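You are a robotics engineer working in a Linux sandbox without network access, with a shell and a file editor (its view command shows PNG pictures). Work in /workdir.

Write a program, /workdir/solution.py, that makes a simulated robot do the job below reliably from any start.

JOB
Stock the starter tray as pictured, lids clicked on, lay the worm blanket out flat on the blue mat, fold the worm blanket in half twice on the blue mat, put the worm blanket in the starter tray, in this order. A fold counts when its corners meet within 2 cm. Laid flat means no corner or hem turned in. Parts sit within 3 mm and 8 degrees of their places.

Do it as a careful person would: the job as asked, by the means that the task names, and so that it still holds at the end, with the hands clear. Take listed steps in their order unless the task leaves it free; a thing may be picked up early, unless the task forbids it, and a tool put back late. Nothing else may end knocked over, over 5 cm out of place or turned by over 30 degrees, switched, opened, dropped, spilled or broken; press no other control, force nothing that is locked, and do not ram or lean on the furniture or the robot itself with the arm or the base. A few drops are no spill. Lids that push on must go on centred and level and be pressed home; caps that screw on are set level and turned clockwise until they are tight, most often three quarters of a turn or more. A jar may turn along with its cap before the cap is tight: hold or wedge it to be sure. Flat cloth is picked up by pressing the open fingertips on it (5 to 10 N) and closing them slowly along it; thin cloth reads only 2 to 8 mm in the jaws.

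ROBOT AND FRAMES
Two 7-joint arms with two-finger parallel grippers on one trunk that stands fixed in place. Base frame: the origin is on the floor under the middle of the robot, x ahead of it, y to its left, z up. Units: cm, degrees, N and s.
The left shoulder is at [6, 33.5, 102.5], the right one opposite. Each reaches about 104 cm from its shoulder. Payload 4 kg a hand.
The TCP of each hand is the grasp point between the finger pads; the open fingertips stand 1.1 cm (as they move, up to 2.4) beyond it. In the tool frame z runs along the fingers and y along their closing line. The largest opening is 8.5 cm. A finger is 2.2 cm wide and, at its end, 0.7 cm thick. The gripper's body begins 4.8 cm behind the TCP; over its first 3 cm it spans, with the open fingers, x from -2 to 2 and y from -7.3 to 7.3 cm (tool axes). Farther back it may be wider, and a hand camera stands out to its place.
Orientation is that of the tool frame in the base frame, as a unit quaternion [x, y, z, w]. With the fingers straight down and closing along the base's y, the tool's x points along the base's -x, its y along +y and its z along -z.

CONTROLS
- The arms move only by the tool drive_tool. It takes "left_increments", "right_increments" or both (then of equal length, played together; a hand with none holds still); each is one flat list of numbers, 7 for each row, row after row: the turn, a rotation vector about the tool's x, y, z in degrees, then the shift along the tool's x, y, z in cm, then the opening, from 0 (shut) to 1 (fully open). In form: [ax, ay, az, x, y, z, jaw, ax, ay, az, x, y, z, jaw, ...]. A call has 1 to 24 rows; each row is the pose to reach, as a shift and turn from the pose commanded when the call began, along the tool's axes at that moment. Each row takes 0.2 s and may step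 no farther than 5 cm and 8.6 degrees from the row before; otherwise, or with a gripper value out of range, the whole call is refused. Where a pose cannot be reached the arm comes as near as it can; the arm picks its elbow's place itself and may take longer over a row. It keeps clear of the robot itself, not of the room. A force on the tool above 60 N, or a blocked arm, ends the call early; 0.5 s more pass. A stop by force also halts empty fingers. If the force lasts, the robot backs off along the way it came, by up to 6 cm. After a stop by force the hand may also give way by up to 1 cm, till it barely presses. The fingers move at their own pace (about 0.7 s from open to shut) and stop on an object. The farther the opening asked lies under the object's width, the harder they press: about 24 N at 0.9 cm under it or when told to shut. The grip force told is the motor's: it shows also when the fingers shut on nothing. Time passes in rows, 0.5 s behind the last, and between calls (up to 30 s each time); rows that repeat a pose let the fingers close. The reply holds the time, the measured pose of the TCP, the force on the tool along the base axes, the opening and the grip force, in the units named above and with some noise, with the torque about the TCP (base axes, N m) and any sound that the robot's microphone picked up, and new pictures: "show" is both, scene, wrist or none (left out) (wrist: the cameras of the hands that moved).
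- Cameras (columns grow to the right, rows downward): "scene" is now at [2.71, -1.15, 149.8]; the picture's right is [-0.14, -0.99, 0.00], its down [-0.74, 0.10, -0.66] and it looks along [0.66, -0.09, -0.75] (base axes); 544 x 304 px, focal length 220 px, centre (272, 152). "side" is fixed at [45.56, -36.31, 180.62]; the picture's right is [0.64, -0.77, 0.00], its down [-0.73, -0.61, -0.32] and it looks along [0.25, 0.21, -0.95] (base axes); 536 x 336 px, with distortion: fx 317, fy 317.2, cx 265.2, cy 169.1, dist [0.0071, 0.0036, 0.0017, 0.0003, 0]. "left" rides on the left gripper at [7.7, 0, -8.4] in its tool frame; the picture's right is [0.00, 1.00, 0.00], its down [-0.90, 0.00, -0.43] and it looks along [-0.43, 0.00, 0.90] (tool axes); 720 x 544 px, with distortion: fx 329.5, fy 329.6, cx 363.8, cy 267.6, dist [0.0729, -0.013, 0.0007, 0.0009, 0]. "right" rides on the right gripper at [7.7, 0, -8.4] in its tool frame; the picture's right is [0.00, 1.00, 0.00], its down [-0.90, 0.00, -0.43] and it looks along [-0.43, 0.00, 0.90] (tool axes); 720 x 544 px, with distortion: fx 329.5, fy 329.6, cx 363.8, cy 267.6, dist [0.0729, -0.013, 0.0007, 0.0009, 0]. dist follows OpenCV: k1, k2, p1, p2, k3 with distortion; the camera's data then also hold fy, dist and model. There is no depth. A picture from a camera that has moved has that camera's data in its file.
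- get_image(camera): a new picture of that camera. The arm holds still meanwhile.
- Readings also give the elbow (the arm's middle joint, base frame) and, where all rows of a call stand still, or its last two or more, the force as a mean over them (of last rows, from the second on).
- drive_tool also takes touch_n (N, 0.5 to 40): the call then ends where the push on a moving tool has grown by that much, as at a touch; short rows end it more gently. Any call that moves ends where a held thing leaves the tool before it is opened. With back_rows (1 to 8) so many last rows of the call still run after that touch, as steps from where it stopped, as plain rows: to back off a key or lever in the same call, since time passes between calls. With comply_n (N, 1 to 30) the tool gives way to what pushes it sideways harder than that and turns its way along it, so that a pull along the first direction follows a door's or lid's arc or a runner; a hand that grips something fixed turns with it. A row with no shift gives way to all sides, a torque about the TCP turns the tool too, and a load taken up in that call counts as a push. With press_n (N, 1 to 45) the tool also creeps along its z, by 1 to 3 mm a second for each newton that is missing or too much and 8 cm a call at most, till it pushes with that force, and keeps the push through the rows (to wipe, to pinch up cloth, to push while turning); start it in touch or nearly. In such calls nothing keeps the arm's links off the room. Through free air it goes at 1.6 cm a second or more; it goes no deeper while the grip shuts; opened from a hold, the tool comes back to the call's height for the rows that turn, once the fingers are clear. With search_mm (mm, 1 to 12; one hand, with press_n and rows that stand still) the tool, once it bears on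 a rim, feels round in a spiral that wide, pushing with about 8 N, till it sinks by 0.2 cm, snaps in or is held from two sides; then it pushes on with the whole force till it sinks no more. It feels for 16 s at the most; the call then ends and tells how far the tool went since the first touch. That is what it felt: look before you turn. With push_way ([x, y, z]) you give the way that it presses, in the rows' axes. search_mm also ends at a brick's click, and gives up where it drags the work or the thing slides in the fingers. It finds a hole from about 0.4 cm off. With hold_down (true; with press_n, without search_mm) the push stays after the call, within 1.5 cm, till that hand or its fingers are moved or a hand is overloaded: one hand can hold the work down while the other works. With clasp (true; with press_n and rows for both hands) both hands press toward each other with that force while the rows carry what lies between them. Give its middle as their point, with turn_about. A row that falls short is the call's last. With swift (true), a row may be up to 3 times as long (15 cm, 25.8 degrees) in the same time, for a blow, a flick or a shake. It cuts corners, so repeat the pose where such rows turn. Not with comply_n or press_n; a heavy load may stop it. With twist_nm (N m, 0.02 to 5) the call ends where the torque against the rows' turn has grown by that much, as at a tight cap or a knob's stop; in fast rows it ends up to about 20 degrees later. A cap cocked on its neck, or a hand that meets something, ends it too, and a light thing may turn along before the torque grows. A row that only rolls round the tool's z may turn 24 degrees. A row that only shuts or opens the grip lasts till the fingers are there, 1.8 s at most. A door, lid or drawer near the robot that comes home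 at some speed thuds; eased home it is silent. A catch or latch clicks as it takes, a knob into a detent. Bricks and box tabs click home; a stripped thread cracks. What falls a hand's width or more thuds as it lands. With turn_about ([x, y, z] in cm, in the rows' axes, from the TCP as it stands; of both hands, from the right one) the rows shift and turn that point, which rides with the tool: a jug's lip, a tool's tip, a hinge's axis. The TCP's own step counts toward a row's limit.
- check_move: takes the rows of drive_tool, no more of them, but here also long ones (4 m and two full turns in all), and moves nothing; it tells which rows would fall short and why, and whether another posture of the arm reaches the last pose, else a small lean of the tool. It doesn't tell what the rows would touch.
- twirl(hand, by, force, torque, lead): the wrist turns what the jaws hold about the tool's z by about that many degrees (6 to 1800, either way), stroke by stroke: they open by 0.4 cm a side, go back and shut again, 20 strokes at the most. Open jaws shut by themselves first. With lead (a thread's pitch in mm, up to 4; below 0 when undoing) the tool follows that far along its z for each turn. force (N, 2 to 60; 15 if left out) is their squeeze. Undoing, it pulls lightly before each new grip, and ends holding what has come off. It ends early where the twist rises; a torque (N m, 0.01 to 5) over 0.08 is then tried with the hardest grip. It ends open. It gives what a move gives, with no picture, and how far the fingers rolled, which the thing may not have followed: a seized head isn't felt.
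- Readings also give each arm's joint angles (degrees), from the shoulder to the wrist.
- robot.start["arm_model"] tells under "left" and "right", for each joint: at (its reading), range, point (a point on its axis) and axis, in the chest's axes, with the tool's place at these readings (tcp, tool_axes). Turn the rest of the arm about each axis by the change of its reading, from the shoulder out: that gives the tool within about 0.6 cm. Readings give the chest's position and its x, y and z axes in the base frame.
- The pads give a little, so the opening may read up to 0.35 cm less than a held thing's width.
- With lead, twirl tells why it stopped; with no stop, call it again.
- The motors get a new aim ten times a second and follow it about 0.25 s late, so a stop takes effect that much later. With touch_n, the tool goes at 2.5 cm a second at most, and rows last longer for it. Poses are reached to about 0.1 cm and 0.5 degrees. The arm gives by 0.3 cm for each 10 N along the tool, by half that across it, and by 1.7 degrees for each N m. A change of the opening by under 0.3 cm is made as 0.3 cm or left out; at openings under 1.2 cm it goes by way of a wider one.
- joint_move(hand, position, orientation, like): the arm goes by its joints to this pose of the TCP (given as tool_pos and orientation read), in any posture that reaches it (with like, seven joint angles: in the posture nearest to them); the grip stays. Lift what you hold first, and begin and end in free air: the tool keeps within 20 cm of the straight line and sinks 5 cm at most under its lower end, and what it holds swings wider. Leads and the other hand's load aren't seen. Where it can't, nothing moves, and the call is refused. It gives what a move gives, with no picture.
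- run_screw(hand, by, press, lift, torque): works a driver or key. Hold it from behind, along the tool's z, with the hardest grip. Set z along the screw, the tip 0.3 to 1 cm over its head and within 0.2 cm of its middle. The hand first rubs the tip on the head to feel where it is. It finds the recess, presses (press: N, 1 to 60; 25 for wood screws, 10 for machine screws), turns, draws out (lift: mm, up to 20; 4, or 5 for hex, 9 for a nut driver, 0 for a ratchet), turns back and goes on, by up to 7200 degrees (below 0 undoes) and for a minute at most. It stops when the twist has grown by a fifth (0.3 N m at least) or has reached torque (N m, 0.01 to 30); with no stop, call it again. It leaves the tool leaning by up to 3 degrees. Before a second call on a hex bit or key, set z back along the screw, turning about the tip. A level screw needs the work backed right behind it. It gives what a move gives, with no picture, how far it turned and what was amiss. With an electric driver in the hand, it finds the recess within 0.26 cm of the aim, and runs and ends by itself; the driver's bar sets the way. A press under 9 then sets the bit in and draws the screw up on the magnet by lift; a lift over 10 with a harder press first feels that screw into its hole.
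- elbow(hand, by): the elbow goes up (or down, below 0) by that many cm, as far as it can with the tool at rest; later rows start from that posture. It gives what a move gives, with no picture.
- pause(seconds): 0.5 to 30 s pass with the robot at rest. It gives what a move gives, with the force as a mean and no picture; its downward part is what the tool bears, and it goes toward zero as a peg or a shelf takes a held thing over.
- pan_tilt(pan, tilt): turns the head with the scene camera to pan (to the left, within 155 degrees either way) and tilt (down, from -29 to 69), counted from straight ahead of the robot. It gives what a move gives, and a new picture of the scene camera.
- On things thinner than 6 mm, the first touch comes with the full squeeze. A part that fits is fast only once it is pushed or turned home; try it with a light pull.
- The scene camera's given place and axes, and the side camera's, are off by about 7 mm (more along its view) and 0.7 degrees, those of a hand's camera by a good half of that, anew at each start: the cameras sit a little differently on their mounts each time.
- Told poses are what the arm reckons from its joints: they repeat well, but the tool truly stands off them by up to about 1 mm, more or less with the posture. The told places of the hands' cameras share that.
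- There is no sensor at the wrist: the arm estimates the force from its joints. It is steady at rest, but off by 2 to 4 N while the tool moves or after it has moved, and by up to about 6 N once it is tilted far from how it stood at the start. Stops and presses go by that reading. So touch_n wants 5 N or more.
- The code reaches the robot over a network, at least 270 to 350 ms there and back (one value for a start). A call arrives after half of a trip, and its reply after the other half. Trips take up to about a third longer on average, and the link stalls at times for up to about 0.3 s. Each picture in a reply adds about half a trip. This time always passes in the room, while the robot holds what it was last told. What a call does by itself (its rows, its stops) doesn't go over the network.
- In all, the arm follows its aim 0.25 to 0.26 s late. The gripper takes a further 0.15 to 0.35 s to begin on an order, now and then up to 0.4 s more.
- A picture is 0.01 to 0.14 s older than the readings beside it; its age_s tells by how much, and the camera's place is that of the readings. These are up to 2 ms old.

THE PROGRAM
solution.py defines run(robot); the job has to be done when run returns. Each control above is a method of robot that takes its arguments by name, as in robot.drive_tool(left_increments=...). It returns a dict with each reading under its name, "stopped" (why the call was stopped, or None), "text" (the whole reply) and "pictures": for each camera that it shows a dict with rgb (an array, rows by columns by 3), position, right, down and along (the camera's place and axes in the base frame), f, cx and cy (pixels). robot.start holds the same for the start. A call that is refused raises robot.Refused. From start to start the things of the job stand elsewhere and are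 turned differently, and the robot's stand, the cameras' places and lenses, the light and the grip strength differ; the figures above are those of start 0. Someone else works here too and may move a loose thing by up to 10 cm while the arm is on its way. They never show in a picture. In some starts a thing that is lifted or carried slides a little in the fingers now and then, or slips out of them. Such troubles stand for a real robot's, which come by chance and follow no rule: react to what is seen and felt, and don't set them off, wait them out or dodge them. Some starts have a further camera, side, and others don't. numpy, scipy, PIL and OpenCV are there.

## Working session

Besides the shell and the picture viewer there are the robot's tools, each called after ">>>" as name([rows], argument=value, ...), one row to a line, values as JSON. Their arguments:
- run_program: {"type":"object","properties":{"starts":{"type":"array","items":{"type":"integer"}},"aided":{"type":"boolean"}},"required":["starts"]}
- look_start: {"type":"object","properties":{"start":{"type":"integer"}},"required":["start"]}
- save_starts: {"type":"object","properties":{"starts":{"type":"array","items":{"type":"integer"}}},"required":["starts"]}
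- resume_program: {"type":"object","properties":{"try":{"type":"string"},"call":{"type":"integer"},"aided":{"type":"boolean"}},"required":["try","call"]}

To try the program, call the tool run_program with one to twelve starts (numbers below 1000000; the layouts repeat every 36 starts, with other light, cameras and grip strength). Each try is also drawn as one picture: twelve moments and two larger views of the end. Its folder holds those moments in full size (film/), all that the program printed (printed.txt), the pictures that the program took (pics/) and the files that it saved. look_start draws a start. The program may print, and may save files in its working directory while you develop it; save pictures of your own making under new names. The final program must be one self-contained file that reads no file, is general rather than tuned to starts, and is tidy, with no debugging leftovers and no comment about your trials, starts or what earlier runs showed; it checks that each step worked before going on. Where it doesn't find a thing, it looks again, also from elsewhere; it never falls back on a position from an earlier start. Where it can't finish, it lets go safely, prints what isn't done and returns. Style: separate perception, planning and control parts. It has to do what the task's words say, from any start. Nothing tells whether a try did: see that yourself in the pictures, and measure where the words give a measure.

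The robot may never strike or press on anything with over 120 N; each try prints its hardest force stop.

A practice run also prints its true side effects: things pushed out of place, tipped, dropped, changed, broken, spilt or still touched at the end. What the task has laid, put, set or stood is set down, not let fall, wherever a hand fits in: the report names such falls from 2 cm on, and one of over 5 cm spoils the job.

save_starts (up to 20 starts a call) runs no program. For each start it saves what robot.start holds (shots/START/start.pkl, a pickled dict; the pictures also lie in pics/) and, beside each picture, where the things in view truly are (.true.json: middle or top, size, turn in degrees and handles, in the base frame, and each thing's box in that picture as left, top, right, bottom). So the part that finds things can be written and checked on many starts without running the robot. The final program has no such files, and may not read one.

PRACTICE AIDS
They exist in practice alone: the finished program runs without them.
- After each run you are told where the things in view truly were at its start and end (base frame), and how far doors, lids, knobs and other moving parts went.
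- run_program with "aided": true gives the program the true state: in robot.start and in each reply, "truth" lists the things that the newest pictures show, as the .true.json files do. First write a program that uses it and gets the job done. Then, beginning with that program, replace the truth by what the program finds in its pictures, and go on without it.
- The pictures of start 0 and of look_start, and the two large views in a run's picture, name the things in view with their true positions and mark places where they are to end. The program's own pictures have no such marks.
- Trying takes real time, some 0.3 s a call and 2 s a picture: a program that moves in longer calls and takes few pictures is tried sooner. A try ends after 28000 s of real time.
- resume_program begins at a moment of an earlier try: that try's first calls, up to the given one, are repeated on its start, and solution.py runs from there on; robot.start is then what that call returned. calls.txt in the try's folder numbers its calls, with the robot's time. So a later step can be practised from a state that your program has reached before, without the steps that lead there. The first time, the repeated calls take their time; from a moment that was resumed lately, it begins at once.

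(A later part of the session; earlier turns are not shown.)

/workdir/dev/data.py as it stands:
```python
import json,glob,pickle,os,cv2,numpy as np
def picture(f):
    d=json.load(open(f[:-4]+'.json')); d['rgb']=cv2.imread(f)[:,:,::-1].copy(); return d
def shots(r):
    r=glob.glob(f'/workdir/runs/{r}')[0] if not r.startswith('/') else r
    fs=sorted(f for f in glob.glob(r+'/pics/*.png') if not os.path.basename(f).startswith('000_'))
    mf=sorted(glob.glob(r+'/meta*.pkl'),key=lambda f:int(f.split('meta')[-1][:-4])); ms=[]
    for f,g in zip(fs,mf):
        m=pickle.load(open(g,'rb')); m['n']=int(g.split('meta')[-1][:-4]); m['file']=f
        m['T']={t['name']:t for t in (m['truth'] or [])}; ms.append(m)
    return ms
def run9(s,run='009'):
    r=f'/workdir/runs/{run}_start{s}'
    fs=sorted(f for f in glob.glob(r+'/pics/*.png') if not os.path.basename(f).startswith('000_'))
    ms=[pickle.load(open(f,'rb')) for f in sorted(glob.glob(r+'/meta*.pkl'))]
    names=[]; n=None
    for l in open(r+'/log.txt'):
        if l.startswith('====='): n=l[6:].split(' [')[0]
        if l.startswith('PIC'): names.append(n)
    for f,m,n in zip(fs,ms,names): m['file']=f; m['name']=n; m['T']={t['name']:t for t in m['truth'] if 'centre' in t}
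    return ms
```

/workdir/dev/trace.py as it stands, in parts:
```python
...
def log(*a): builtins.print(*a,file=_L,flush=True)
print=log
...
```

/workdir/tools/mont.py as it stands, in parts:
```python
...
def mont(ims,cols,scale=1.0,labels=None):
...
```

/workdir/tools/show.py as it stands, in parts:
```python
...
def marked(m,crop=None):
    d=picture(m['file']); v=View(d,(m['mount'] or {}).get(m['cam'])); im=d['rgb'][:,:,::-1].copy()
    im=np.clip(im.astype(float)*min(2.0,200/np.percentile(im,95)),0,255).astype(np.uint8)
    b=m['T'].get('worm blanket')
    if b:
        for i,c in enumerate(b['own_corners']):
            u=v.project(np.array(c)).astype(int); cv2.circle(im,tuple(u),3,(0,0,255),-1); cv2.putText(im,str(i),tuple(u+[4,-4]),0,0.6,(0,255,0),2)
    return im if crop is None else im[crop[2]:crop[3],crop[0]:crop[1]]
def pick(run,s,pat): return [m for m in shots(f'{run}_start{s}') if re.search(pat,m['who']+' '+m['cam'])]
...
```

View /workdir/v/a.png

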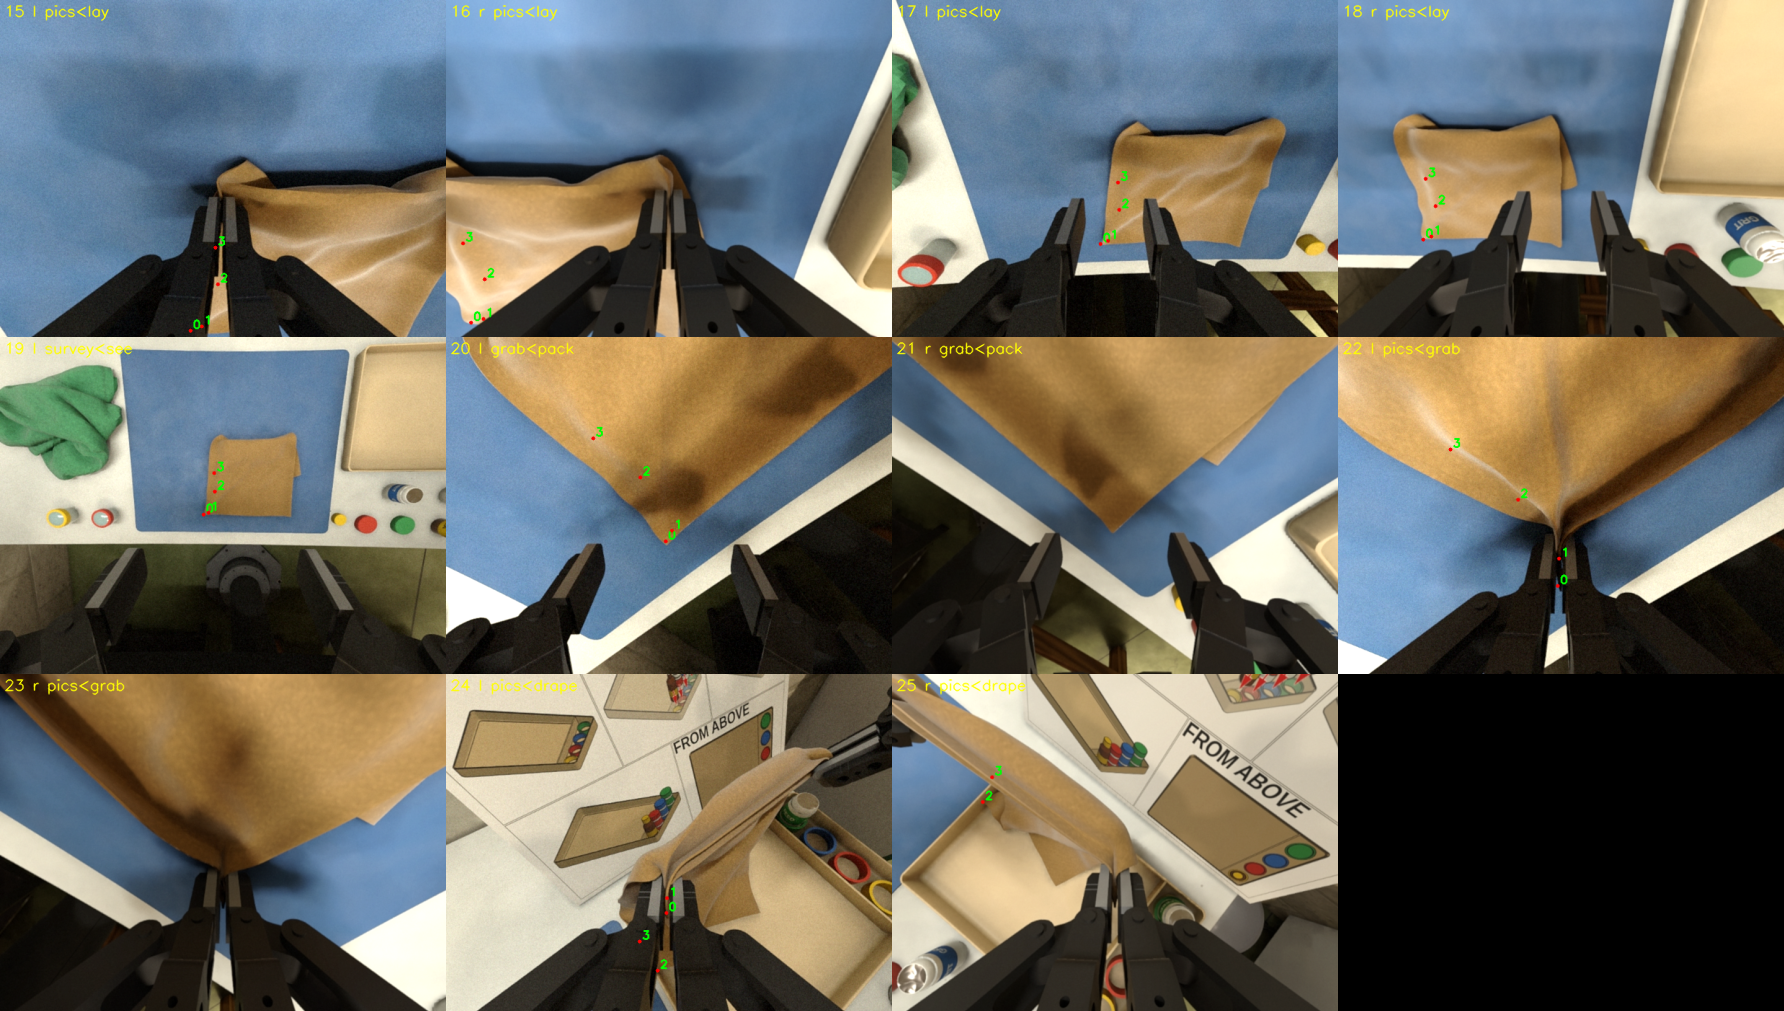

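```bash
cd /workdir; for r in 016 017 018 019 020 022 023; do echo == $r; grep -E '^TRUE' runs/${r}_start0/log.txt | grep -E 'start|fold|END|pinched|hanging|laid|released' | cut -c6-170 | awk '!s[$2$3$4$5$6$7]++' | tail -13; done
```

```text
== 016
start [[54.3, 27.7, 74.7], [55.4, -8.3, 74.3], [80.7, -9.8, 74.7], [79.5, 27.4, 74.7]] open 0.92 top 76.0 dist [36.0, 25.3, 37.2, 25.2, 45.9, 43.1]
pinched [[54.4, 27.8, 74.5], [58.8, -7.2, 74.9], [78.7, -9.8, 75.9], [79.8, 27.1, 74.3]] open 0.86 top 76.0 dist [35.3, 20.1, 37.0, 25.4, 44.8, 40.2]
released [[54.5, 27.8, 74.8], [57.7, 25.0, 76.9], [79.2, 26.7, 75.4], [79.8, 27.1, 74.3]] open 0.46 top 78.1 dist [4.7, 21.6, 1.3, 25.3, 24.7, 22.4]
fold1 wiped [[54.5, 27.9, 74.5], [57.6, 25.2, 76.6], [79.2, 26.7, 75.4], [79.8, 27.1, 74.3]] open 0.46 top 77.8 dist [4.6, 21.7, 1.3, 25.3, 24.7, 22.4]
pinched [[54.6, 27.9, 74.7], [58.0, 25.1, 76.6], [78.7, 23.3, 74.8], [79.1, 24.2, 74.3]] open 0.44 top 77.6 dist [4.8, 20.9, 1.1, 24.8, 24.5, 21.2]
released [[54.6, 27.9, 74.7], [56.5, 24.1, 75.2], [58.6, 26.3, 76.4], [58.3, 25.7, 75.7]] open 0.21 top 77.8 dist [4.3, 3.3, 1.0, 4.4, 4.6, 2.5]
pinched [[55.0, 25.6, 76.5], [57.3, 24.1, 74.8], [58.4, 24.4, 79.0], [59.3, 23.8, 78.2]] open 0.17 top 79.0 dist [3.2, 4.4, 1.3, 5.0, 4.4, 4.0]
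hanging [[83.8, -18.4, 93.1], [86.2, -20.2, 92.9], [85.4, -19.1, 97.1], [86.5, -19.8, 96.9]] open 0.15 top 97.1 dist [3.0, 4.4, 1.3, 4.9, 4.4, 4.0]
released [[72.1, -16.8, 75.8], [74.2, -20.0, 75.1], [74.9, -18.1, 79.1], [75.6, -18.6, 78.4]] open 0.19 top 79.6 dist [3.9, 4.5, 1.1, 4.7, 4.5, 3.8]
== 017
start [[54.3, 27.7, 74.7], [55.4, -8.3, 74.3], [80.7, -9.8, 74.7], [79.5, 27.4, 74.7]] open 0.92 top 76.0 dist [36.0, 25.3, 37.2, 25.2, 45.9, 43.1]
pinched [[54.4, 27.8, 74.6], [56.1, -8.3, 75.1], [78.9, -9.7, 76.5], [80.2, 26.5, 74.3]] open 0.86 top 76.5 dist [36.1, 22.9, 36.3, 25.8, 44.8, 42.3]
released [[54.7, 27.9, 75.0], [55.3, 24.1, 74.9], [79.1, 24.7, 78.1], [80.2, 26.5, 74.3]] open 0.42 top 78.1 dist [3.8, 24.0, 4.3, 25.5, 24.8, 25.0]
pinched [[54.7, 27.9, 75.1], [57.1, 25.3, 79.4], [79.5, 24.2, 76.8], [80.4, 26.4, 74.3]] open 0.41 top 80.0 dist [5.6, 22.6, 3.4, 25.8, 25.1, 23.9]
released [[54.7, 27.9, 75.1], [54.7, 23.9, 74.4], [52.8, 26.5, 77.6], [67.1, 17.9, 74.3]] open 0.19 top 78.5 dist [4.1, 4.5, 17.0, 15.9, 3.4, 13.8]
pinched [[54.1, 25.4, 75.5], [55.0, 22.7, 74.5], [53.2, 26.2, 77.0], [66.9, 17.9, 74.3]] open 0.17 top 80.0 dist [3.0, 4.7, 16.2, 14.9, 1.9, 12.8]
hanging [[86.2, -19.4, 94.1], [84.9, -24.0, 93.3], [84.8, -18.0, 94.3], [91.7, -30.0, 86.8]] open 0.12 top 98.7 dist [4.8, 6.1, 15.7, 14.0, 2.0, 11.2]
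released [[75.2, -17.4, 74.7], [76.5, -23.3, 74.6], [74.1, -16.2, 74.5], [85.5, -31.1, 74.6]] open 0.2 top 78.8 dist [6.0, 7.5, 18.8, 17.1, 1.6, 11.9]
== 018
start [[54.3, 27.7, 74.7], [55.4, -8.3, 74.3], [80.7, -9.8, 74.7], [79.5, 27.4, 74.7]] open 0.92 top 76.0 dist [36.0, 25.3, 37.2, 25.2, 45.9, 43.1]
pinched [[52.9, 25.1, 74.9], [54.4, -6.4, 74.6], [80.7, -8.5, 74.6], [80.1, 26.2, 74.3]] open 0.87 top 76.3 dist [31.5, 26.4, 34.7, 27.2, 43.6, 41.5]
hanging [[53.7, 18.5, 78.0], [55.2, 18.3, 77.8], [81.1, 17.7, 75.5], [80.5, 18.9, 75.8]] open 0.09 top 94.5 dist [1.5, 26.0, 1.4, 26.9, 27.5, 25.4]
laid [[53.9, 13.7, 75.1], [54.8, 13.6, 74.3], [82.3, 15.0, 74.3], [81.3, 15.5, 74.5]] open 0.47 top 76.6 dist [1.2, 27.5, 1.1, 27.5, 28.4, 26.6]
released [[54.0, 13.7, 75.2], [54.9, 13.6, 74.4], [82.3, 14.9, 74.3], [81.3, 15.5, 74.5]] open 0.49 top 76.4 dist [1.2, 27.4, 1.2, 27.4, 28.3, 26.5]
pinched [[57.5, 15.0, 74.8], [55.1, 12.9, 75.0], [82.3, 14.2, 74.3], [78.5, 15.5, 74.3]] open 0.46 top 77.0 dist [3.2, 27.2, 4.0, 21.0, 24.8, 23.6]
hanging [[74.4, 15.0, 76.8], [66.8, 5.5, 74.9], [76.1, 7.6, 74.3], [76.6, 13.0, 77.0]] open 0.15 top 90.0 dist [12.3, 9.6, 6.1, 3.0, 8.0, 12.5]
laid [[70.1, 15.0, 75.0], [66.6, 5.5, 74.3], [76.3, 7.1, 74.3], [70.4, 14.1, 75.8]] open 0.27 top 77.9 dist [10.1, 9.8, 9.3, 1.2, 10.1, 9.5]
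released [[69.9, 15.0, 75.0], [66.6, 5.5, 74.3], [76.3, 6.9, 74.3], [70.2, 14.1, 75.8]] open 0.31 top 77.1 dist [10.1, 9.8, 9.6, 1.2, 10.3, 9.4]
pinched [[68.4, 15.3, 74.5], [66.6, 5.5, 74.3], [76.6, 6.4, 74.3], [68.2, 14.5, 75.0]] open 0.27 top 77.6 dist [10.0, 10.0, 11.7, 1.0, 12.1, 9.2]
hanging [[86.9, -18.8, 79.5], [92.3, -31.3, 76.0], [94.6, -30.8, 76.2], [88.6, -18.9, 83.6]] open 0.11 top 93.6 dist [14.1, 2.4, 15.2, 4.4, 14.6, 15.0]
laid [[83.7, -16.4, 74.7], [91.1, -29.5, 76.2], [91.4, -30.5, 77.6], [82.8, -19.6, 74.7]] open 0.29 top 78.5 dist [15.1, 1.7, 14.2, 3.3, 16.3, 13.0]
released [[83.7, -16.5, 74.7], [91.0, -29.7, 76.4], [91.1, -30.6, 77.8], [82.8, -19.6, 74.8]] open 0.31 top 78.1 dist [15.2, 1.7, 14.1, 3.2, 16.2, 13.1]
== 019
start [[54.3, 27.7, 74.7], [55.4, -8.3, 74.3], [80.7, -9.8, 74.7], [79.5, 27.4, 74.7]] open 0.92 top 76.0 dist [36.0, 25.3, 37.2, 25.2, 45.9, 43.1]
pinched [[53.5, 26.1, 74.7], [54.9, -7.6, 74.6], [81.3, -8.2, 74.6], [80.3, 26.4, 74.3]] open 0.89 top 76.7 dist [33.7, 26.4, 34.6, 26.8, 44.2, 42.4]
hanging [[55.0, 19.9, 76.8], [56.5, 19.0, 76.3], [83.2, 17.9, 75.9], [81.9, 18.7, 76.1]] open 0.09 top 94.5 dist [1.8, 26.7, 1.5, 26.9, 28.3, 25.4]
laid [[55.0, 14.1, 75.1], [56.1, 14.4, 74.3], [83.8, 14.4, 74.3], [82.5, 15.4, 74.4]] open 0.48 top 76.8 dist [1.4, 27.7, 1.6, 27.5, 28.8, 26.4]
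pinched [[56.8, 14.3, 75.1], [56.7, 14.4, 74.9], [83.8, 13.7, 74.3], [80.9, 15.1, 74.4]] open 0.45 top 77.7 dist [0.2, 27.1, 3.2, 24.1, 27.0, 24.2]
hanging [[50.9, 15.5, 75.5], [62.2, 7.6, 74.3], [62.4, 8.4, 74.4], [52.8, 13.6, 76.1]] open 0.15 top 89.5 dist [13.8, 0.8, 11.0, 2.8, 13.6, 11.3]
laid [[57.0, 15.7, 75.6], [62.3, 7.6, 74.3], [62.6, 8.3, 74.3], [59.3, 13.9, 75.2]] open 0.24 top 77.8 dist [9.8, 0.8, 6.6, 2.9, 9.4, 7.0]
released [[57.4, 16.0, 75.6], [62.2, 7.6, 74.3], [62.6, 8.3, 74.3], [59.2, 14.3, 75.0]] open 0.27 top 77.6 dist [9.8, 0.8, 6.9, 2.5, 9.4, 7.4]
pinched [[57.3, 15.1, 75.6], [62.2, 7.6, 74.3], [62.6, 8.3, 74.3], [59.8, 12.9, 75.5]] open 0.24 top 78.7 dist [9.1, 0.8, 5.5, 3.3, 8.7, 5.9]
hanging [[84.4, -15.8, 92.3], [88.3, -34.6, 83.8], [89.0, -33.1, 82.1], [82.7, -28.4, 79.8]] open 0.14 top 96.3 dist [21.0, 2.4, 8.2, 17.8, 20.6, 9.3]
laid [[71.0, -15.4, 76.5], [73.7, -34.4, 74.5], [80.0, -33.3, 74.5], [82.1, -29.4, 74.5]] open 0.21 top 80.4 dist [19.3, 6.4, 4.4, 18.0, 20.1, 9.8]
released [[71.3, -14.8, 74.5], [73.7, -34.4, 74.5], [80.1, -33.3, 74.5], [82.1, -29.3, 74.5]] open 0.23 top 78.4 dist [19.7, 6.5, 4.5, 18.1, 20.5, 9.8]
== 020
start [[54.3, 27.7, 74.7], [55.4, -8.3, 74.3], [80.7, -9.8, 74.7], [79.5, 27.4, 74.7]] open 0.92 top 76.0 dist [36.0, 25.3, 37.2, 25.2, 45.9, 43.1]
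pinched [[53.8, 26.3, 74.7], [54.8, -7.2, 74.5], [81.3, -7.8, 74.6], [80.3, 26.2, 74.3]] open 0.88 top 75.9 dist [33.5, 26.5, 34.0, 26.5, 43.8, 42.0]
hanging [[55.8, 20.3, 76.2], [56.7, 18.5, 76.4], [82.7, 17.7, 76.1], [82.3, 19.0, 76.3]] open 0.08 top 94.8 dist [2.0, 26.0, 1.4, 26.5, 27.0, 25.6]
laid [[56.1, 15.2, 75.3], [56.6, 14.5, 74.7], [84.0, 13.6, 74.3], [83.3, 15.2, 74.3]] open 0.48 top 77.0 dist [1.0, 27.4, 1.7, 27.2, 28.0, 26.7]
released [[56.2, 15.2, 75.3], [56.6, 14.5, 74.8], [84.0, 13.6, 74.3], [83.3, 15.0, 74.4]] open 0.5 top 76.1 dist [0.9, 27.4, 1.6, 27.1, 27.9, 26.7]
pinched [[56.1, 14.2, 75.3], [56.7, 13.4, 75.3], [83.5, 13.4, 74.3], [82.2, 14.8, 74.5]] open 0.45 top 77.0 dist [1.0, 26.8, 1.9, 26.1, 27.4, 25.6]
hanging [[52.7, 12.8, 102.3], [53.2, 12.1, 102.5], [52.6, 13.4, 76.7], [52.2, 14.2, 79.8]] open 0.08 top 104.7 dist [0.9, 25.8, 3.2, 22.5, 25.6, 22.8]
released [[56.3, 13.7, 74.9], [56.8, 13.2, 74.4], [56.0, 12.6, 74.3], [62.5, 15.2, 75.3]] open 0.26 top 77.9 dist [0.9, 1.0, 7.1, 6.4, 1.3, 6.1]
pinched [[56.6, 13.1, 75.9], [57.3, 12.5, 74.6], [56.8, 12.7, 75.5], [62.5, 15.2, 75.3]] open 0.23 top 78.4 dist [1.6, 1.0, 6.2, 6.3, 0.6, 5.9]
hanging [[84.0, -17.7, 92.3], [85.3, -18.6, 92.1], [84.4, -18.1, 92.3], [81.4, -25.0, 79.4]] open 0.13 top 96.4 dist [1.6, 1.0, 14.9, 15.0, 0.6, 14.7]
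laid [[70.8, -17.2, 76.8], [71.8, -18.0, 75.9], [71.0, -17.6, 76.6], [79.3, -25.8, 74.5]] open 0.2 top 80.1 dist [1.6, 1.1, 11.9, 12.3, 0.5, 10.9]
released [[70.0, -16.6, 75.6], [71.3, -18.2, 74.5], [70.3, -18.2, 75.0], [79.3, -25.8, 74.5]] open 0.24 top 78.0 dist [2.3, 1.1, 11.8, 13.1, 1.7, 11.0]
== 022
start [[54.3, 27.7, 74.7], [55.4, -8.3, 74.3], [80.7, -9.8, 74.7], [79.5, 27.4, 74.7]] open 0.92 top 76.0 dist [36.0, 25.3, 37.2, 25.2, 45.9, 43.1]
pinched [[53.8, 26.6, 74.7], [54.8, -7.4, 74.6], [81.3, -8.2, 74.6], [80.1, 26.3, 74.3]] open 0.89 top 76.4 dist [34.0, 26.5, 34.5, 26.3, 44.4, 42.1]
hanging [[53.8, 19.3, 76.9], [55.2, 18.8, 76.6], [81.4, 17.0, 75.7], [80.8, 18.4, 75.9]] open 0.08 top 94.4 dist [1.5, 26.3, 1.5, 27.0, 27.7, 25.6]
laid [[54.5, 14.5, 75.2], [54.8, 13.6, 74.8], [82.4, 14.3, 74.3], [81.9, 14.8, 74.6]] open 0.46 top 76.6 dist [1.0, 27.6, 0.8, 27.4, 27.9, 27.1]
released [[54.6, 14.5, 75.1], [54.9, 13.5, 74.8], [82.4, 14.3, 74.3], [81.8, 14.8, 74.6]] open 0.5 top 75.8 dist [1.1, 27.5, 0.8, 27.2, 27.8, 26.9]
pinched [[56.1, 14.4, 75.0], [56.2, 14.0, 74.9], [80.9, 14.8, 74.3], [80.2, 14.8, 74.5]] open 0.45 top 76.8 dist [0.4, 24.7, 0.7, 24.1, 24.8, 24.0]
hanging [[50.8, 14.9, 76.4], [50.9, 14.5, 76.2], [51.8, 14.8, 76.0], [52.7, 14.0, 76.7]] open 0.09 top 89.8 dist [0.5, 1.0, 1.4, 2.1, 1.1, 1.9]
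laid [[60.1, 14.4, 75.6], [60.0, 14.1, 75.5], [60.1, 14.1, 74.4], [61.3, 14.1, 74.3]] open 0.24 top 76.9 dist [0.3, 1.1, 1.2, 1.8, 1.2, 1.8]
released [[60.4, 14.4, 75.6], [60.3, 14.2, 75.5], [60.4, 14.2, 74.4], [61.6, 14.2, 74.3]] open 0.26 top 75.9 dist [0.2, 1.1, 1.2, 1.8, 1.2, 1.8]
pinched [[61.3, 12.6, 77.8], [61.1, 12.6, 77.0], [60.6, 13.1, 75.4], [61.7, 12.6, 74.3]] open 0.21 top 78.1 dist [0.8, 1.7, 1.6, 3.5, 2.5, 2.8]
hanging [[83.7, -18.3, 94.3], [83.7, -18.9, 94.3], [84.5, -17.3, 92.0], [84.0, -30.3, 78.2]] open 0.12 top 95.3 dist [0.6, 2.9, 19.0, 20.1, 2.6, 19.7]
laid [[71.3, -18.8, 79.0], [71.2, -19.5, 78.6], [71.4, -17.2, 76.6], [83.6, -30.2, 74.5]] open 0.24 top 79.7 dist [0.8, 3.1, 18.0, 17.4, 2.9, 16.9]
released [[70.6, -18.4, 76.3], [70.6, -19.1, 76.4], [71.2, -17.4, 75.2], [83.6, -30.2, 74.5]] open 0.26 top 77.7 dist [0.7, 2.2, 17.8, 17.6, 1.6, 17.2]
== 023
start [[54.3, 27.7, 74.7], [55.4, -8.3, 74.3], [80.7, -9.8, 74.7], [79.5, 27.4, 74.7]] open 0.92 top 76.0 dist [36.0, 25.3, 37.2, 25.2, 45.9, 43.1]
pinched [[53.9, 26.6, 74.7], [55.0, -7.7, 74.6], [81.4, -8.3, 74.6], [80.2, 26.2, 74.3]] open 0.89 top 76.3 dist [34.3, 26.4, 34.5, 26.3, 44.4, 42.2]
hanging [[54.7, 18.4, 75.9], [55.8, 17.6, 75.8], [81.8, 18.3, 75.5], [81.5, 19.7, 76.1]] open 0.07 top 94.4 dist [1.4, 26.0, 1.6, 26.8, 27.1, 25.8]
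laid [[55.2, 14.9, 74.9], [55.4, 14.6, 74.7], [82.9, 14.4, 74.3], [82.5, 14.7, 74.5]] open 0.49 top 76.8 dist [0.4, 27.5, 0.5, 27.3, 27.7, 27.1]
released [[55.1, 14.8, 74.9], [55.3, 14.5, 74.7], [82.9, 14.4, 74.3], [82.5, 14.7, 74.5]] open 0.5 top 75.3 dist [0.4, 27.6, 0.5, 27.4, 27.8, 27.2]
pinched [[58.4, 14.9, 75.0], [57.6, 14.8, 74.9], [79.9, 14.7, 74.3], [78.4, 14.4, 74.5]] open 0.41 top 80.2 dist [0.8, 22.3, 1.5, 20.0, 21.5, 20.8]
hanging [[77.7, 13.0, 75.5], [80.5, 14.9, 76.1], [81.5, 15.3, 76.2], [81.9, 13.0, 77.6]] open 0.11 top 89.7 dist [3.4, 1.1, 2.7, 4.7, 4.5, 2.8]
laid [[71.6, 13.3, 74.3], [72.2, 15.1, 74.3], [72.2, 15.4, 74.4], [71.1, 14.0, 75.1]] open 0.24 top 76.8 dist [1.9, 0.3, 1.9, 1.2, 2.2, 1.7]
released [[71.6, 13.3, 74.3], [71.9, 15.1, 74.3], [71.9, 15.4, 74.4], [70.8, 14.0, 75.2]] open 0.25 top 76.7 dist [1.8, 0.3, 2.0, 1.4, 2.1, 1.8]
pinched [[71.6, 13.3, 74.3], [72.1, 15.0, 74.3], [72.2, 15.2, 74.5], [70.8, 14.1, 75.0]] open 0.24 top 77.0 dist [1.8, 0.3, 1.8, 1.3, 2.0, 1.7]
hanging [[86.4, -17.0, 77.0], [87.4, -15.0, 78.2], [88.9, -14.6, 78.5], [89.7, -19.1, 81.3]] open 0.11 top 91.7 dist [2.5, 1.6, 5.4, 5.8, 3.8, 5.6]
laid [[84.2, -17.0, 74.8], [85.3, -15.3, 74.5], [85.6, -14.8, 74.8], [83.6, -18.9, 75.6]] open 0.25 top 78.0 dist [2.0, 0.7, 4.6, 2.1, 2.6, 4.1]
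released [[84.0, -16.9, 74.9], [85.1, -15.1, 74.6], [85.3, -14.7, 74.9], [83.4, -18.8, 75.6]] open 0.26 top 78.0 dist [2.1, 0.5, 4.6, 2.1, 2.6, 4.2]
```

```bash
cd /workdir; cat > /tmp/sp.py <<'EOF'
import re
for s in range(12):
    L=open(f'/workdir/runs/024_start{s}/log.txt').read().split('\n')
    for i,l in enumerate(L):
        if l.startswith('@ SPREAD'):
            aim=[x for x in L[:i] if x.startswith('@ aim')][-1]
            if '|' not in aim: continue
            before=[x for x in L[:i] if x.startswith('TRUE survey')][-1]
            aft=[x for x in L[i:] if x.startswith('TRUE survey')]
            seen=[x for x in L[i:] if x.startswith('@ SEEN')]
            if not aft or not seen: continue
            ob=float(re.search(r'open ([\d.]+)',before).group(1))
            if ob<0.7: continue
            T=[x for x in L[i:] if x.startswith('@ taut')][0].split()[2]
            a=re.findall(r'(\w) tip \[([^\]]*)\] in (\S+) d(\S+) yaw (\S+) op(\S+)',aim)
            print(s,l.split()[4],'body',l.split()[5],ob,'->',re.search(r'open ([\d.]+)',aft[0]).group(1),'T',T,' '.join(f'{h}:d{d},y{y}' for h,p,n,d,y,o in a),re.search(r'sides.*flaw \[[^\]]*\]',seen[0]).group(0))
EOF
python /tmp/sp.py; grep -h 'left the tool\|did not catch' runs/024_start*/log.txt | grep -v ^trouble | awk '{print $3}' | sed 's/:[0-9]*//' | sort | uniq -c
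```

```text
0 323 body 1 0.79 -> 0.77 T 32.9 l:d1.9,y43 r:d3.2,y-58 sides [26.2, 33.8, 18.2, 36.6] skew 2.6 bulge [1.1, 0.4, 2.0, 2.9] flaw [2.7, 1.7, 4.6, 10.0]
0 341 body -1 0.77 -> 0.91 T 35.7 l:d0.4,y-37 r:d0.4,y64 sides [25.5, 35.2, 25.5, 37.3] skew 0.2 bulge [0.8, 0.9, 0.4, 0.4] flaw [0.5, 3.7, 2.2, 1.9]
0 578 body -1 0.93 -> 0.91 T 35.0 l:d0.4,y-49 r:d0.4,y45 sides [25.2, 33.7, 25.6, 36.8] skew 1.1 bulge [1.0, 0.7, 0.4, 1.1] flaw [1.1, 1.9, 2.1, 2.4]
0 595 body 1 0.91 -> 0.94 T 35.0 l:d1.9,y48 r:d1.9,y-49 sides [25.9, 36.6, 25.2, 36.3] skew 1.6 bulge [0.4, 0.3, 1.2, 1.4] flaw [1.9, 1.8, 1.9, 3.6]
0 626 body -1 0.99 -> 0.95 T 35.6 l:d0.4,y-46 r:d0.4,y48 sides [25.3, 35.6, 26.9, 36.9] skew 0.4 bulge [1.0, 0.8, 1.0, 0.2] flaw [2.4, 3.9, 0.6, 1.1]
1 504 body 1 0.81 -> 0.78 T 33.0 l:d1.9,y51 r:d1.9,y-60 sides [25.6, 35.9, 17.6, 35.4] skew 0.7 bulge [1.6, 0.8, 2.5, 2.9] flaw [3.4, 3.2, 1.9, 8.6]
1 522 body -1 0.78 -> 0.89 T 34.4 l:d0.4,y-32 r:d1.9,y-111 sides [26.2, 35.4, 23.8, 37.1] skew 1.9 bulge [0.6, 0.6, 1.6, 0.3] flaw [0.6, 4.9, 2.3, 2.6]
1 557 body -1 0.88 -> 0.87 T 34.0 l:d0.4,y-35 r:d0.4,y39 sides [25.8, 34.6, 23.3, 36.8] skew 1.6 bulge [1.4, 1.1, 1.0, 1.0] flaw [0.8, 3.2, 3.0, 3.4]
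1 592 body -1 0.86 -> 0.84 T 33.3 l:d0.4,y-50 r:d0.4,y40 sides [24.5, 34.5, 23.7, 36.2] skew 2.1 bulge [1.4, 1.4, 0.6, 0.9] flaw [1.5, 1.8, 6.3, 3.8]
1 627 body 1 0.83 -> 0.9 T 32.3 l:d1.9,y45 r:d3.2,y-42 sides [26.0, 36.3, 24.7, 35.1] skew 0.1 bulge [0.9, 0.6, 1.4, 2.2] flaw [1.0, 2.1, 1.0, 6.1]
3 549 body -1 0.9 -> 0.91 T 35.0 l:d0.4,y-46 r:d0.4,y48 sides [24.6, 35.0, 26.0, 37.3] skew 0.1 bulge [0.9, 1.4, 0.4, 1.3] flaw [0.9, 3.7, 1.6, 0.7]
3 566 body 1 0.91 -> 0.94 T 35.5 l:d1.9,y52 r:d1.9,y-47 sides [26.7, 36.5, 26.3, 36.5] skew 2.2 bulge [0.7, 0.4, 0.4, 0.7] flaw [2.4, 0.5, 1.4, 2.6]
4 325 body 1 0.91 -> 0.91 T 34.2 l:d1.9,y39 r:d1.9,y-43 sides [26.2, 37.0, 26.0, 35.3] skew 0.7 bulge [2.0, 0.3, 1.1, 0.3] flaw [3.6, 0.8, 1.7, 2.1]
4 357 body -1 0.94 -> 0.93 T 35.4 l:d0.4,y-50 r:d0.4,y43 sides [25.4, 35.5, 24.7, 36.9] skew 0.4 bulge [0.9, 0.5, 0.8, 1.1] flaw [2.7, 2.2, 3.0, 0.6]
4 388 body -1 0.96 -> 0.86 T 35.3 l:d0.4,y-37 r:d0.4,y56 sides [25.2, 36.5, 23.4, 36.9] skew 1.8 bulge [1.4, 1.7, 1.3, 1.4] flaw [2.3, 4.2, 3.4, 0.7]
4 447 body -1 0.91 -> 0.94 T 35.4 l:d0.4,y-48 r:d0.4,y51 sides [25.3, 35.3, 26.1, 36.9] skew 1.3 bulge [0.8, 0.8, 0.5, 0.6] flaw [1.7, 3.1, 2.2, 1.7]
5 471 body 1 0.84 -> 0.8 T 35.5 l:d1.9,y51 r:d1.9,y-56 sides [25.7, 36.8, 17.4, 36.8] skew 1.3 bulge [0.5, 0.4, 1.9, 2.9] flaw [1.0, 1.9, 1.7, 6.9]
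5 488 body 1 0.8 -> 0.74 T 32.6 l:d1.9,y50 r:d3.2,y-66 sides [25.4, 33.7, 19.7, 35.4] skew 0.5 bulge [1.4, 0.3, 1.2, 1.9] flaw [0.8, 2.3, 1.8, 6.2]
6 304 body -1 0.93 -> 0.86 T 34.1 l:d0.4,y-48 r:d0.4,y52 sides [25.3, 34.8, 24.8, 36.5] skew 0.2 bulge [0.9, 0.8, 1.4, 1.4] flaw [2.7, 2.7, 4.0, 1.5]
6 329 body 1 0.87 -> 0.94 T 32.8 l:d1.9,y44 r:d1.9,y-51 sides [25.5, 37.0, 26.9, 34.8] skew 1.8 bulge [0.9, 1.1, 1.0, 0.7] flaw [4.1, 1.1, 0.9, 2.4]
6 361 body -1 0.96 -> 0.9 T 35.8 l:d0.4,y-53 r:d0.4,y43 sides [25.1, 34.9, 25.7, 36.8] skew 1.9 bulge [1.2, 0.8, 1.1, 0.5] flaw [3.0, 2.2, 1.0, 1.0]
8 287 body -1 0.95 -> 0.91 T 35.6 l:d0.4,y-48 r:d0.4,y53 sides [25.8, 35.6, 24.1, 37.6] skew 0.4 bulge [1.7, 0.5, 2.0, 1.4] flaw [0.9, 1.3, 5.2, 4.5]
8 304 body 1 0.91 -> 0.97 T 35.2 l:d1.9,y49 r:d1.9,y-53 sides [25.9, 37.4, 26.8, 35.6] skew 0.4 bulge [0.4, 0.4, 0.8, 0.5] flaw [2.0, 1.3, 1.4, 1.5]
10 438 body -1 0.84 -> 0.9 T 35.7 l:d0.4,y-56 r:d0.4,y46 sides [25.0, 35.8, 25.7, 37.1] skew 1.3 bulge [1.0, 2.3, 0.6, 0.5] flaw [2.0, 7.6, 1.7, 1.7]
11 483 body -1 0.88 -> 0.92 T 35.2 l:d0.4,y-52 r:d0.4,y47 sides [24.5, 34.5, 25.9, 36.3] skew 1.7 bulge [0.8, 0.6, 0.7, 0.7] flaw [2.3, 3.0, 2.6, 1.3]
11 500 body 1 0.92 -> 0.6 T 35.3 l:d1.9,y46 r:d1.9,y-49 sides [23.7, 35.7, 12.4, 32.2] skew 0.7 bulge [4.3, 2.4, 1.4, 0.3] flaw [5.0, 4.5, 2.0, 1.0]
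11 553 body 1 0.86 -> 0.44 T 32.9 l:d1.9,y42 r:d1.9,y-46 sides [16.1, 34.5, 9.5, 29.2] skew 4.9 bulge [1.9, 1.3, 2.1, 0.6] flaw [7.6, 7.3, 3.9, 3.0]
11 591 body 1 0.86 -> 0.61 T 35.7 l:d1.9,y54 r:d1.9,y-49 sides [25.3, 35.7, 11.8, 33.9] skew 1.7 bulge [3.1, 1.7, 0.6, 0.5] flaw [2.7, 6.6, 3.9, 1.7]
      2 bring_low<take_diagonal<open_up
      5 close_on<take<lay_flat
      2 close_on<take<open_up
      2 close_on<take<take_diagonal
      3 close_on<take<take_tail
      1 let_go<recover<take_tail
      1 rest<show_tail<take_tail
      2 show_tail<take_tail<take_diagonal
      4 tauten<open_up<lay_flat
      3 tauten<spread<lay_flat
      1 tauten<spread<open_up
```

```bash
cd /workdir; cat dev/load.py; cat src/10_camera.py; cat > /tmp/ms.py <<'EOF'
import sys; sys.argv=['x']
exec(open('/workdir/tools/show.py').read().split("if __name__")[0])
import pickle
ims=[];lab=[];keep=[]
for s in range(12):
    ms=pick('024',s,'survey')
    for i,m in enumerate(ms):
        if 'open_up' in m['who']:
            nx=ms[i+1]['T'].get('worm blanket') if i+1<len(ms) else None
            ims.append(marked(m,(200,580,100,340))); lab.append(f"s{s} #{m['n']} -> {nx and nx['lies_open']}"); keep.append((s,m['n']))
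print(len(ims))
cv2.imwrite('v/a.png',mont(ims[:35],7,0.72,lab[:35])); cv2.imwrite('v/b.png',mont(ims[35:],7,0.72,lab[35:]))
EOF
python /tmp/ms.py
```

```text
import sys,glob,time
sys.path[:0]=['/workdir/tools','/workdir/dev']
from data import *; from mont import mont
for _f in sorted(glob.glob('/workdir/src/*.py')): exec(compile(open(_f).read(),_f,'exec'))
np.set_printoptions(precision=2,suppress=True,linewidth=200)
NAMES={'green feed jar':(JAR,'green'),'blue grit jar':(JAR,'blue'),'red lime jar':(JAR,'red'),'worm tea bottle':(BOTTLE,'yellow'),'green jar lid':(LID,'green'),'blue jar lid':(LID,'blue'),'red jar lid':(LID,'red'),'yellow bottle cap':(CAP,'yellow')}
# ======================================================================== perception: pictures

# Hue window and least saturation of each paint, in a picture balanced on the white table.
PAINTS = {"red": (-18, 16, 0.40), "yellow": (39, 70, 0.48), "green": (95, 170, 0.25),
          "blue": (195, 235, 0.25), "brown": (5, 36, 0.38)}


class View:
    """One picture with the camera that took it."""

    def __init__(self, picture, mount=None, cast=None):
        self.raw = np.asarray(picture["rgb"], np.float32)
        self.told_place = np.array(picture["position"], float)
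        self.told_axes = np.array([picture[k] for k in ("right", "down", "along")], float).T
        self.focal = np.array([picture["f"], picture.get("fy", picture["f"])])
        self.centre = np.array([picture["cx"], picture["cy"]])
        self.lens = np.array(picture.get("dist", np.zeros(5)), float)
        self.remount(np.zeros(6) if mount is None else mount)
        unclipped = self.raw[self.raw.max(axis=2) < 252]
        least = unclipped.min(axis=1)
        low, high = np.percentile(least, [94, 99])
        white = np.median(unclipped[(least >= low) & (least <= high)], axis=0)
        self.cast = white / white.mean() if cast is None else cast
        self.rgb = cv2.GaussianBlur(self.raw / (self.cast * white.mean()).astype(np.float32), (0, 0), 0.7)
        self.hsv = cv2.cvtColor(self.rgb, cv2.COLOR_RGB2HSV)
        self._paints = {}

    def remount(self, mount):
        """Apply the camera's true seat: a shift (cm) and a turn (degrees) in its own axes."""
        self.place = self.told_place + self.told_axes @ mount[:3]
        self.axes = self.told_axes @ Rotation.from_rotvec(np.radians(mount[3:])).as_matrix()

    def project(self, points):
        q = (np.asarray(points, float) - self.place) @ self.axes
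        depth = np.maximum(q[..., 2], 0.1)
        x, y = q[..., 0] / depth, q[..., 1] / depth
        r = np.minimum(x * x + y * y, 3)
        k1, k2, p1, p2, k3 = self.lens
        gain = 1 + r * (k1 + r * (k2 + r * k3))
        bent = np.stack([x * gain + 2 * p1 * x * y + p2 * (r + 2 * x * x),
                         y * gain + p1 * (r + 2 * y * y) + 2 * p2 * x * y], axis=-1)
        return bent * self.focal + self.centre

    def sample(self, image, uv):
        """The image at the pixel places uv; zero outside the picture."""
        at = [uv[..., 1], uv[..., 0]]
        if image.ndim == 2:
            return map_coordinates(image, at, order=1)
        return np.stack([map_coordinates(image[..., k], at, order=1) for k in range(3)], axis=-1)

    def shows(self, uv, margin=3):
        size = np.array(self.raw.shape[1::-1])
        return ((uv >= margin) & (uv < size - margin)).all(axis=-1)

    def paint(self, name):
        """How much each pixel looks like that paint, from 0 to 1."""
        if name not in self._paints:
            hue, saturation, value = np.moveaxis(self.hsv, -1, 0)
            if name == "white":
                like = ramp(saturation, 0.36, 0.22)
            else:
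                low, high, least = PAINTS[name]
                off = np.abs(wrap(hue - (low + high) / 2)) - (high - low) / 2
                like = ramp(off, 3, -3) * ramp(saturation, least - 0.06, least + 0.06) * ramp(value, 0.06, 0.12)
            self._paints[name] = like.astype(np.float32)
        return self._paints[name]

    def contrast(self, uv, normal, reach=1.2):
        """Colour difference across the pixel places uv, along their normals."""
        a, b = (np.sqrt(self.sample(self.rgb, uv + s * reach * normal) + 0.02) for s in (1, -1))
        return dist(a, b) * self.shows(uv)

    def edges(self, uv, normal, span):
        """The sharpest colour step within span pixels of each place; also its strength."""
        steps = np.arange(-span, span + 0.01, 0.2)
        line = uv[:, None] + normal[:, None] * steps[:, None]
        a, b = (self.sample(self.rgb, line + s * 0.7 * normal[:, None]) for s in (1, -1))
        slope = dist(a, b)
        peak = np.zeros_like(slope, bool)
        peak[:, 1:-1] = (slope[:, 1:-1] >= slope[:, :-2]) & (slope[:, 1:-1] > slope[:, 2:])
        merit = slope * peak * np.exp(-0.5 * (steps / (0.6 * span)) ** 2)
        best = merit.argmax(axis=1)
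        rows = np.arange(len(uv))
        return line[rows, best], (slope * peak)[rows, best] * self.shows(uv, span + 2)

52
```

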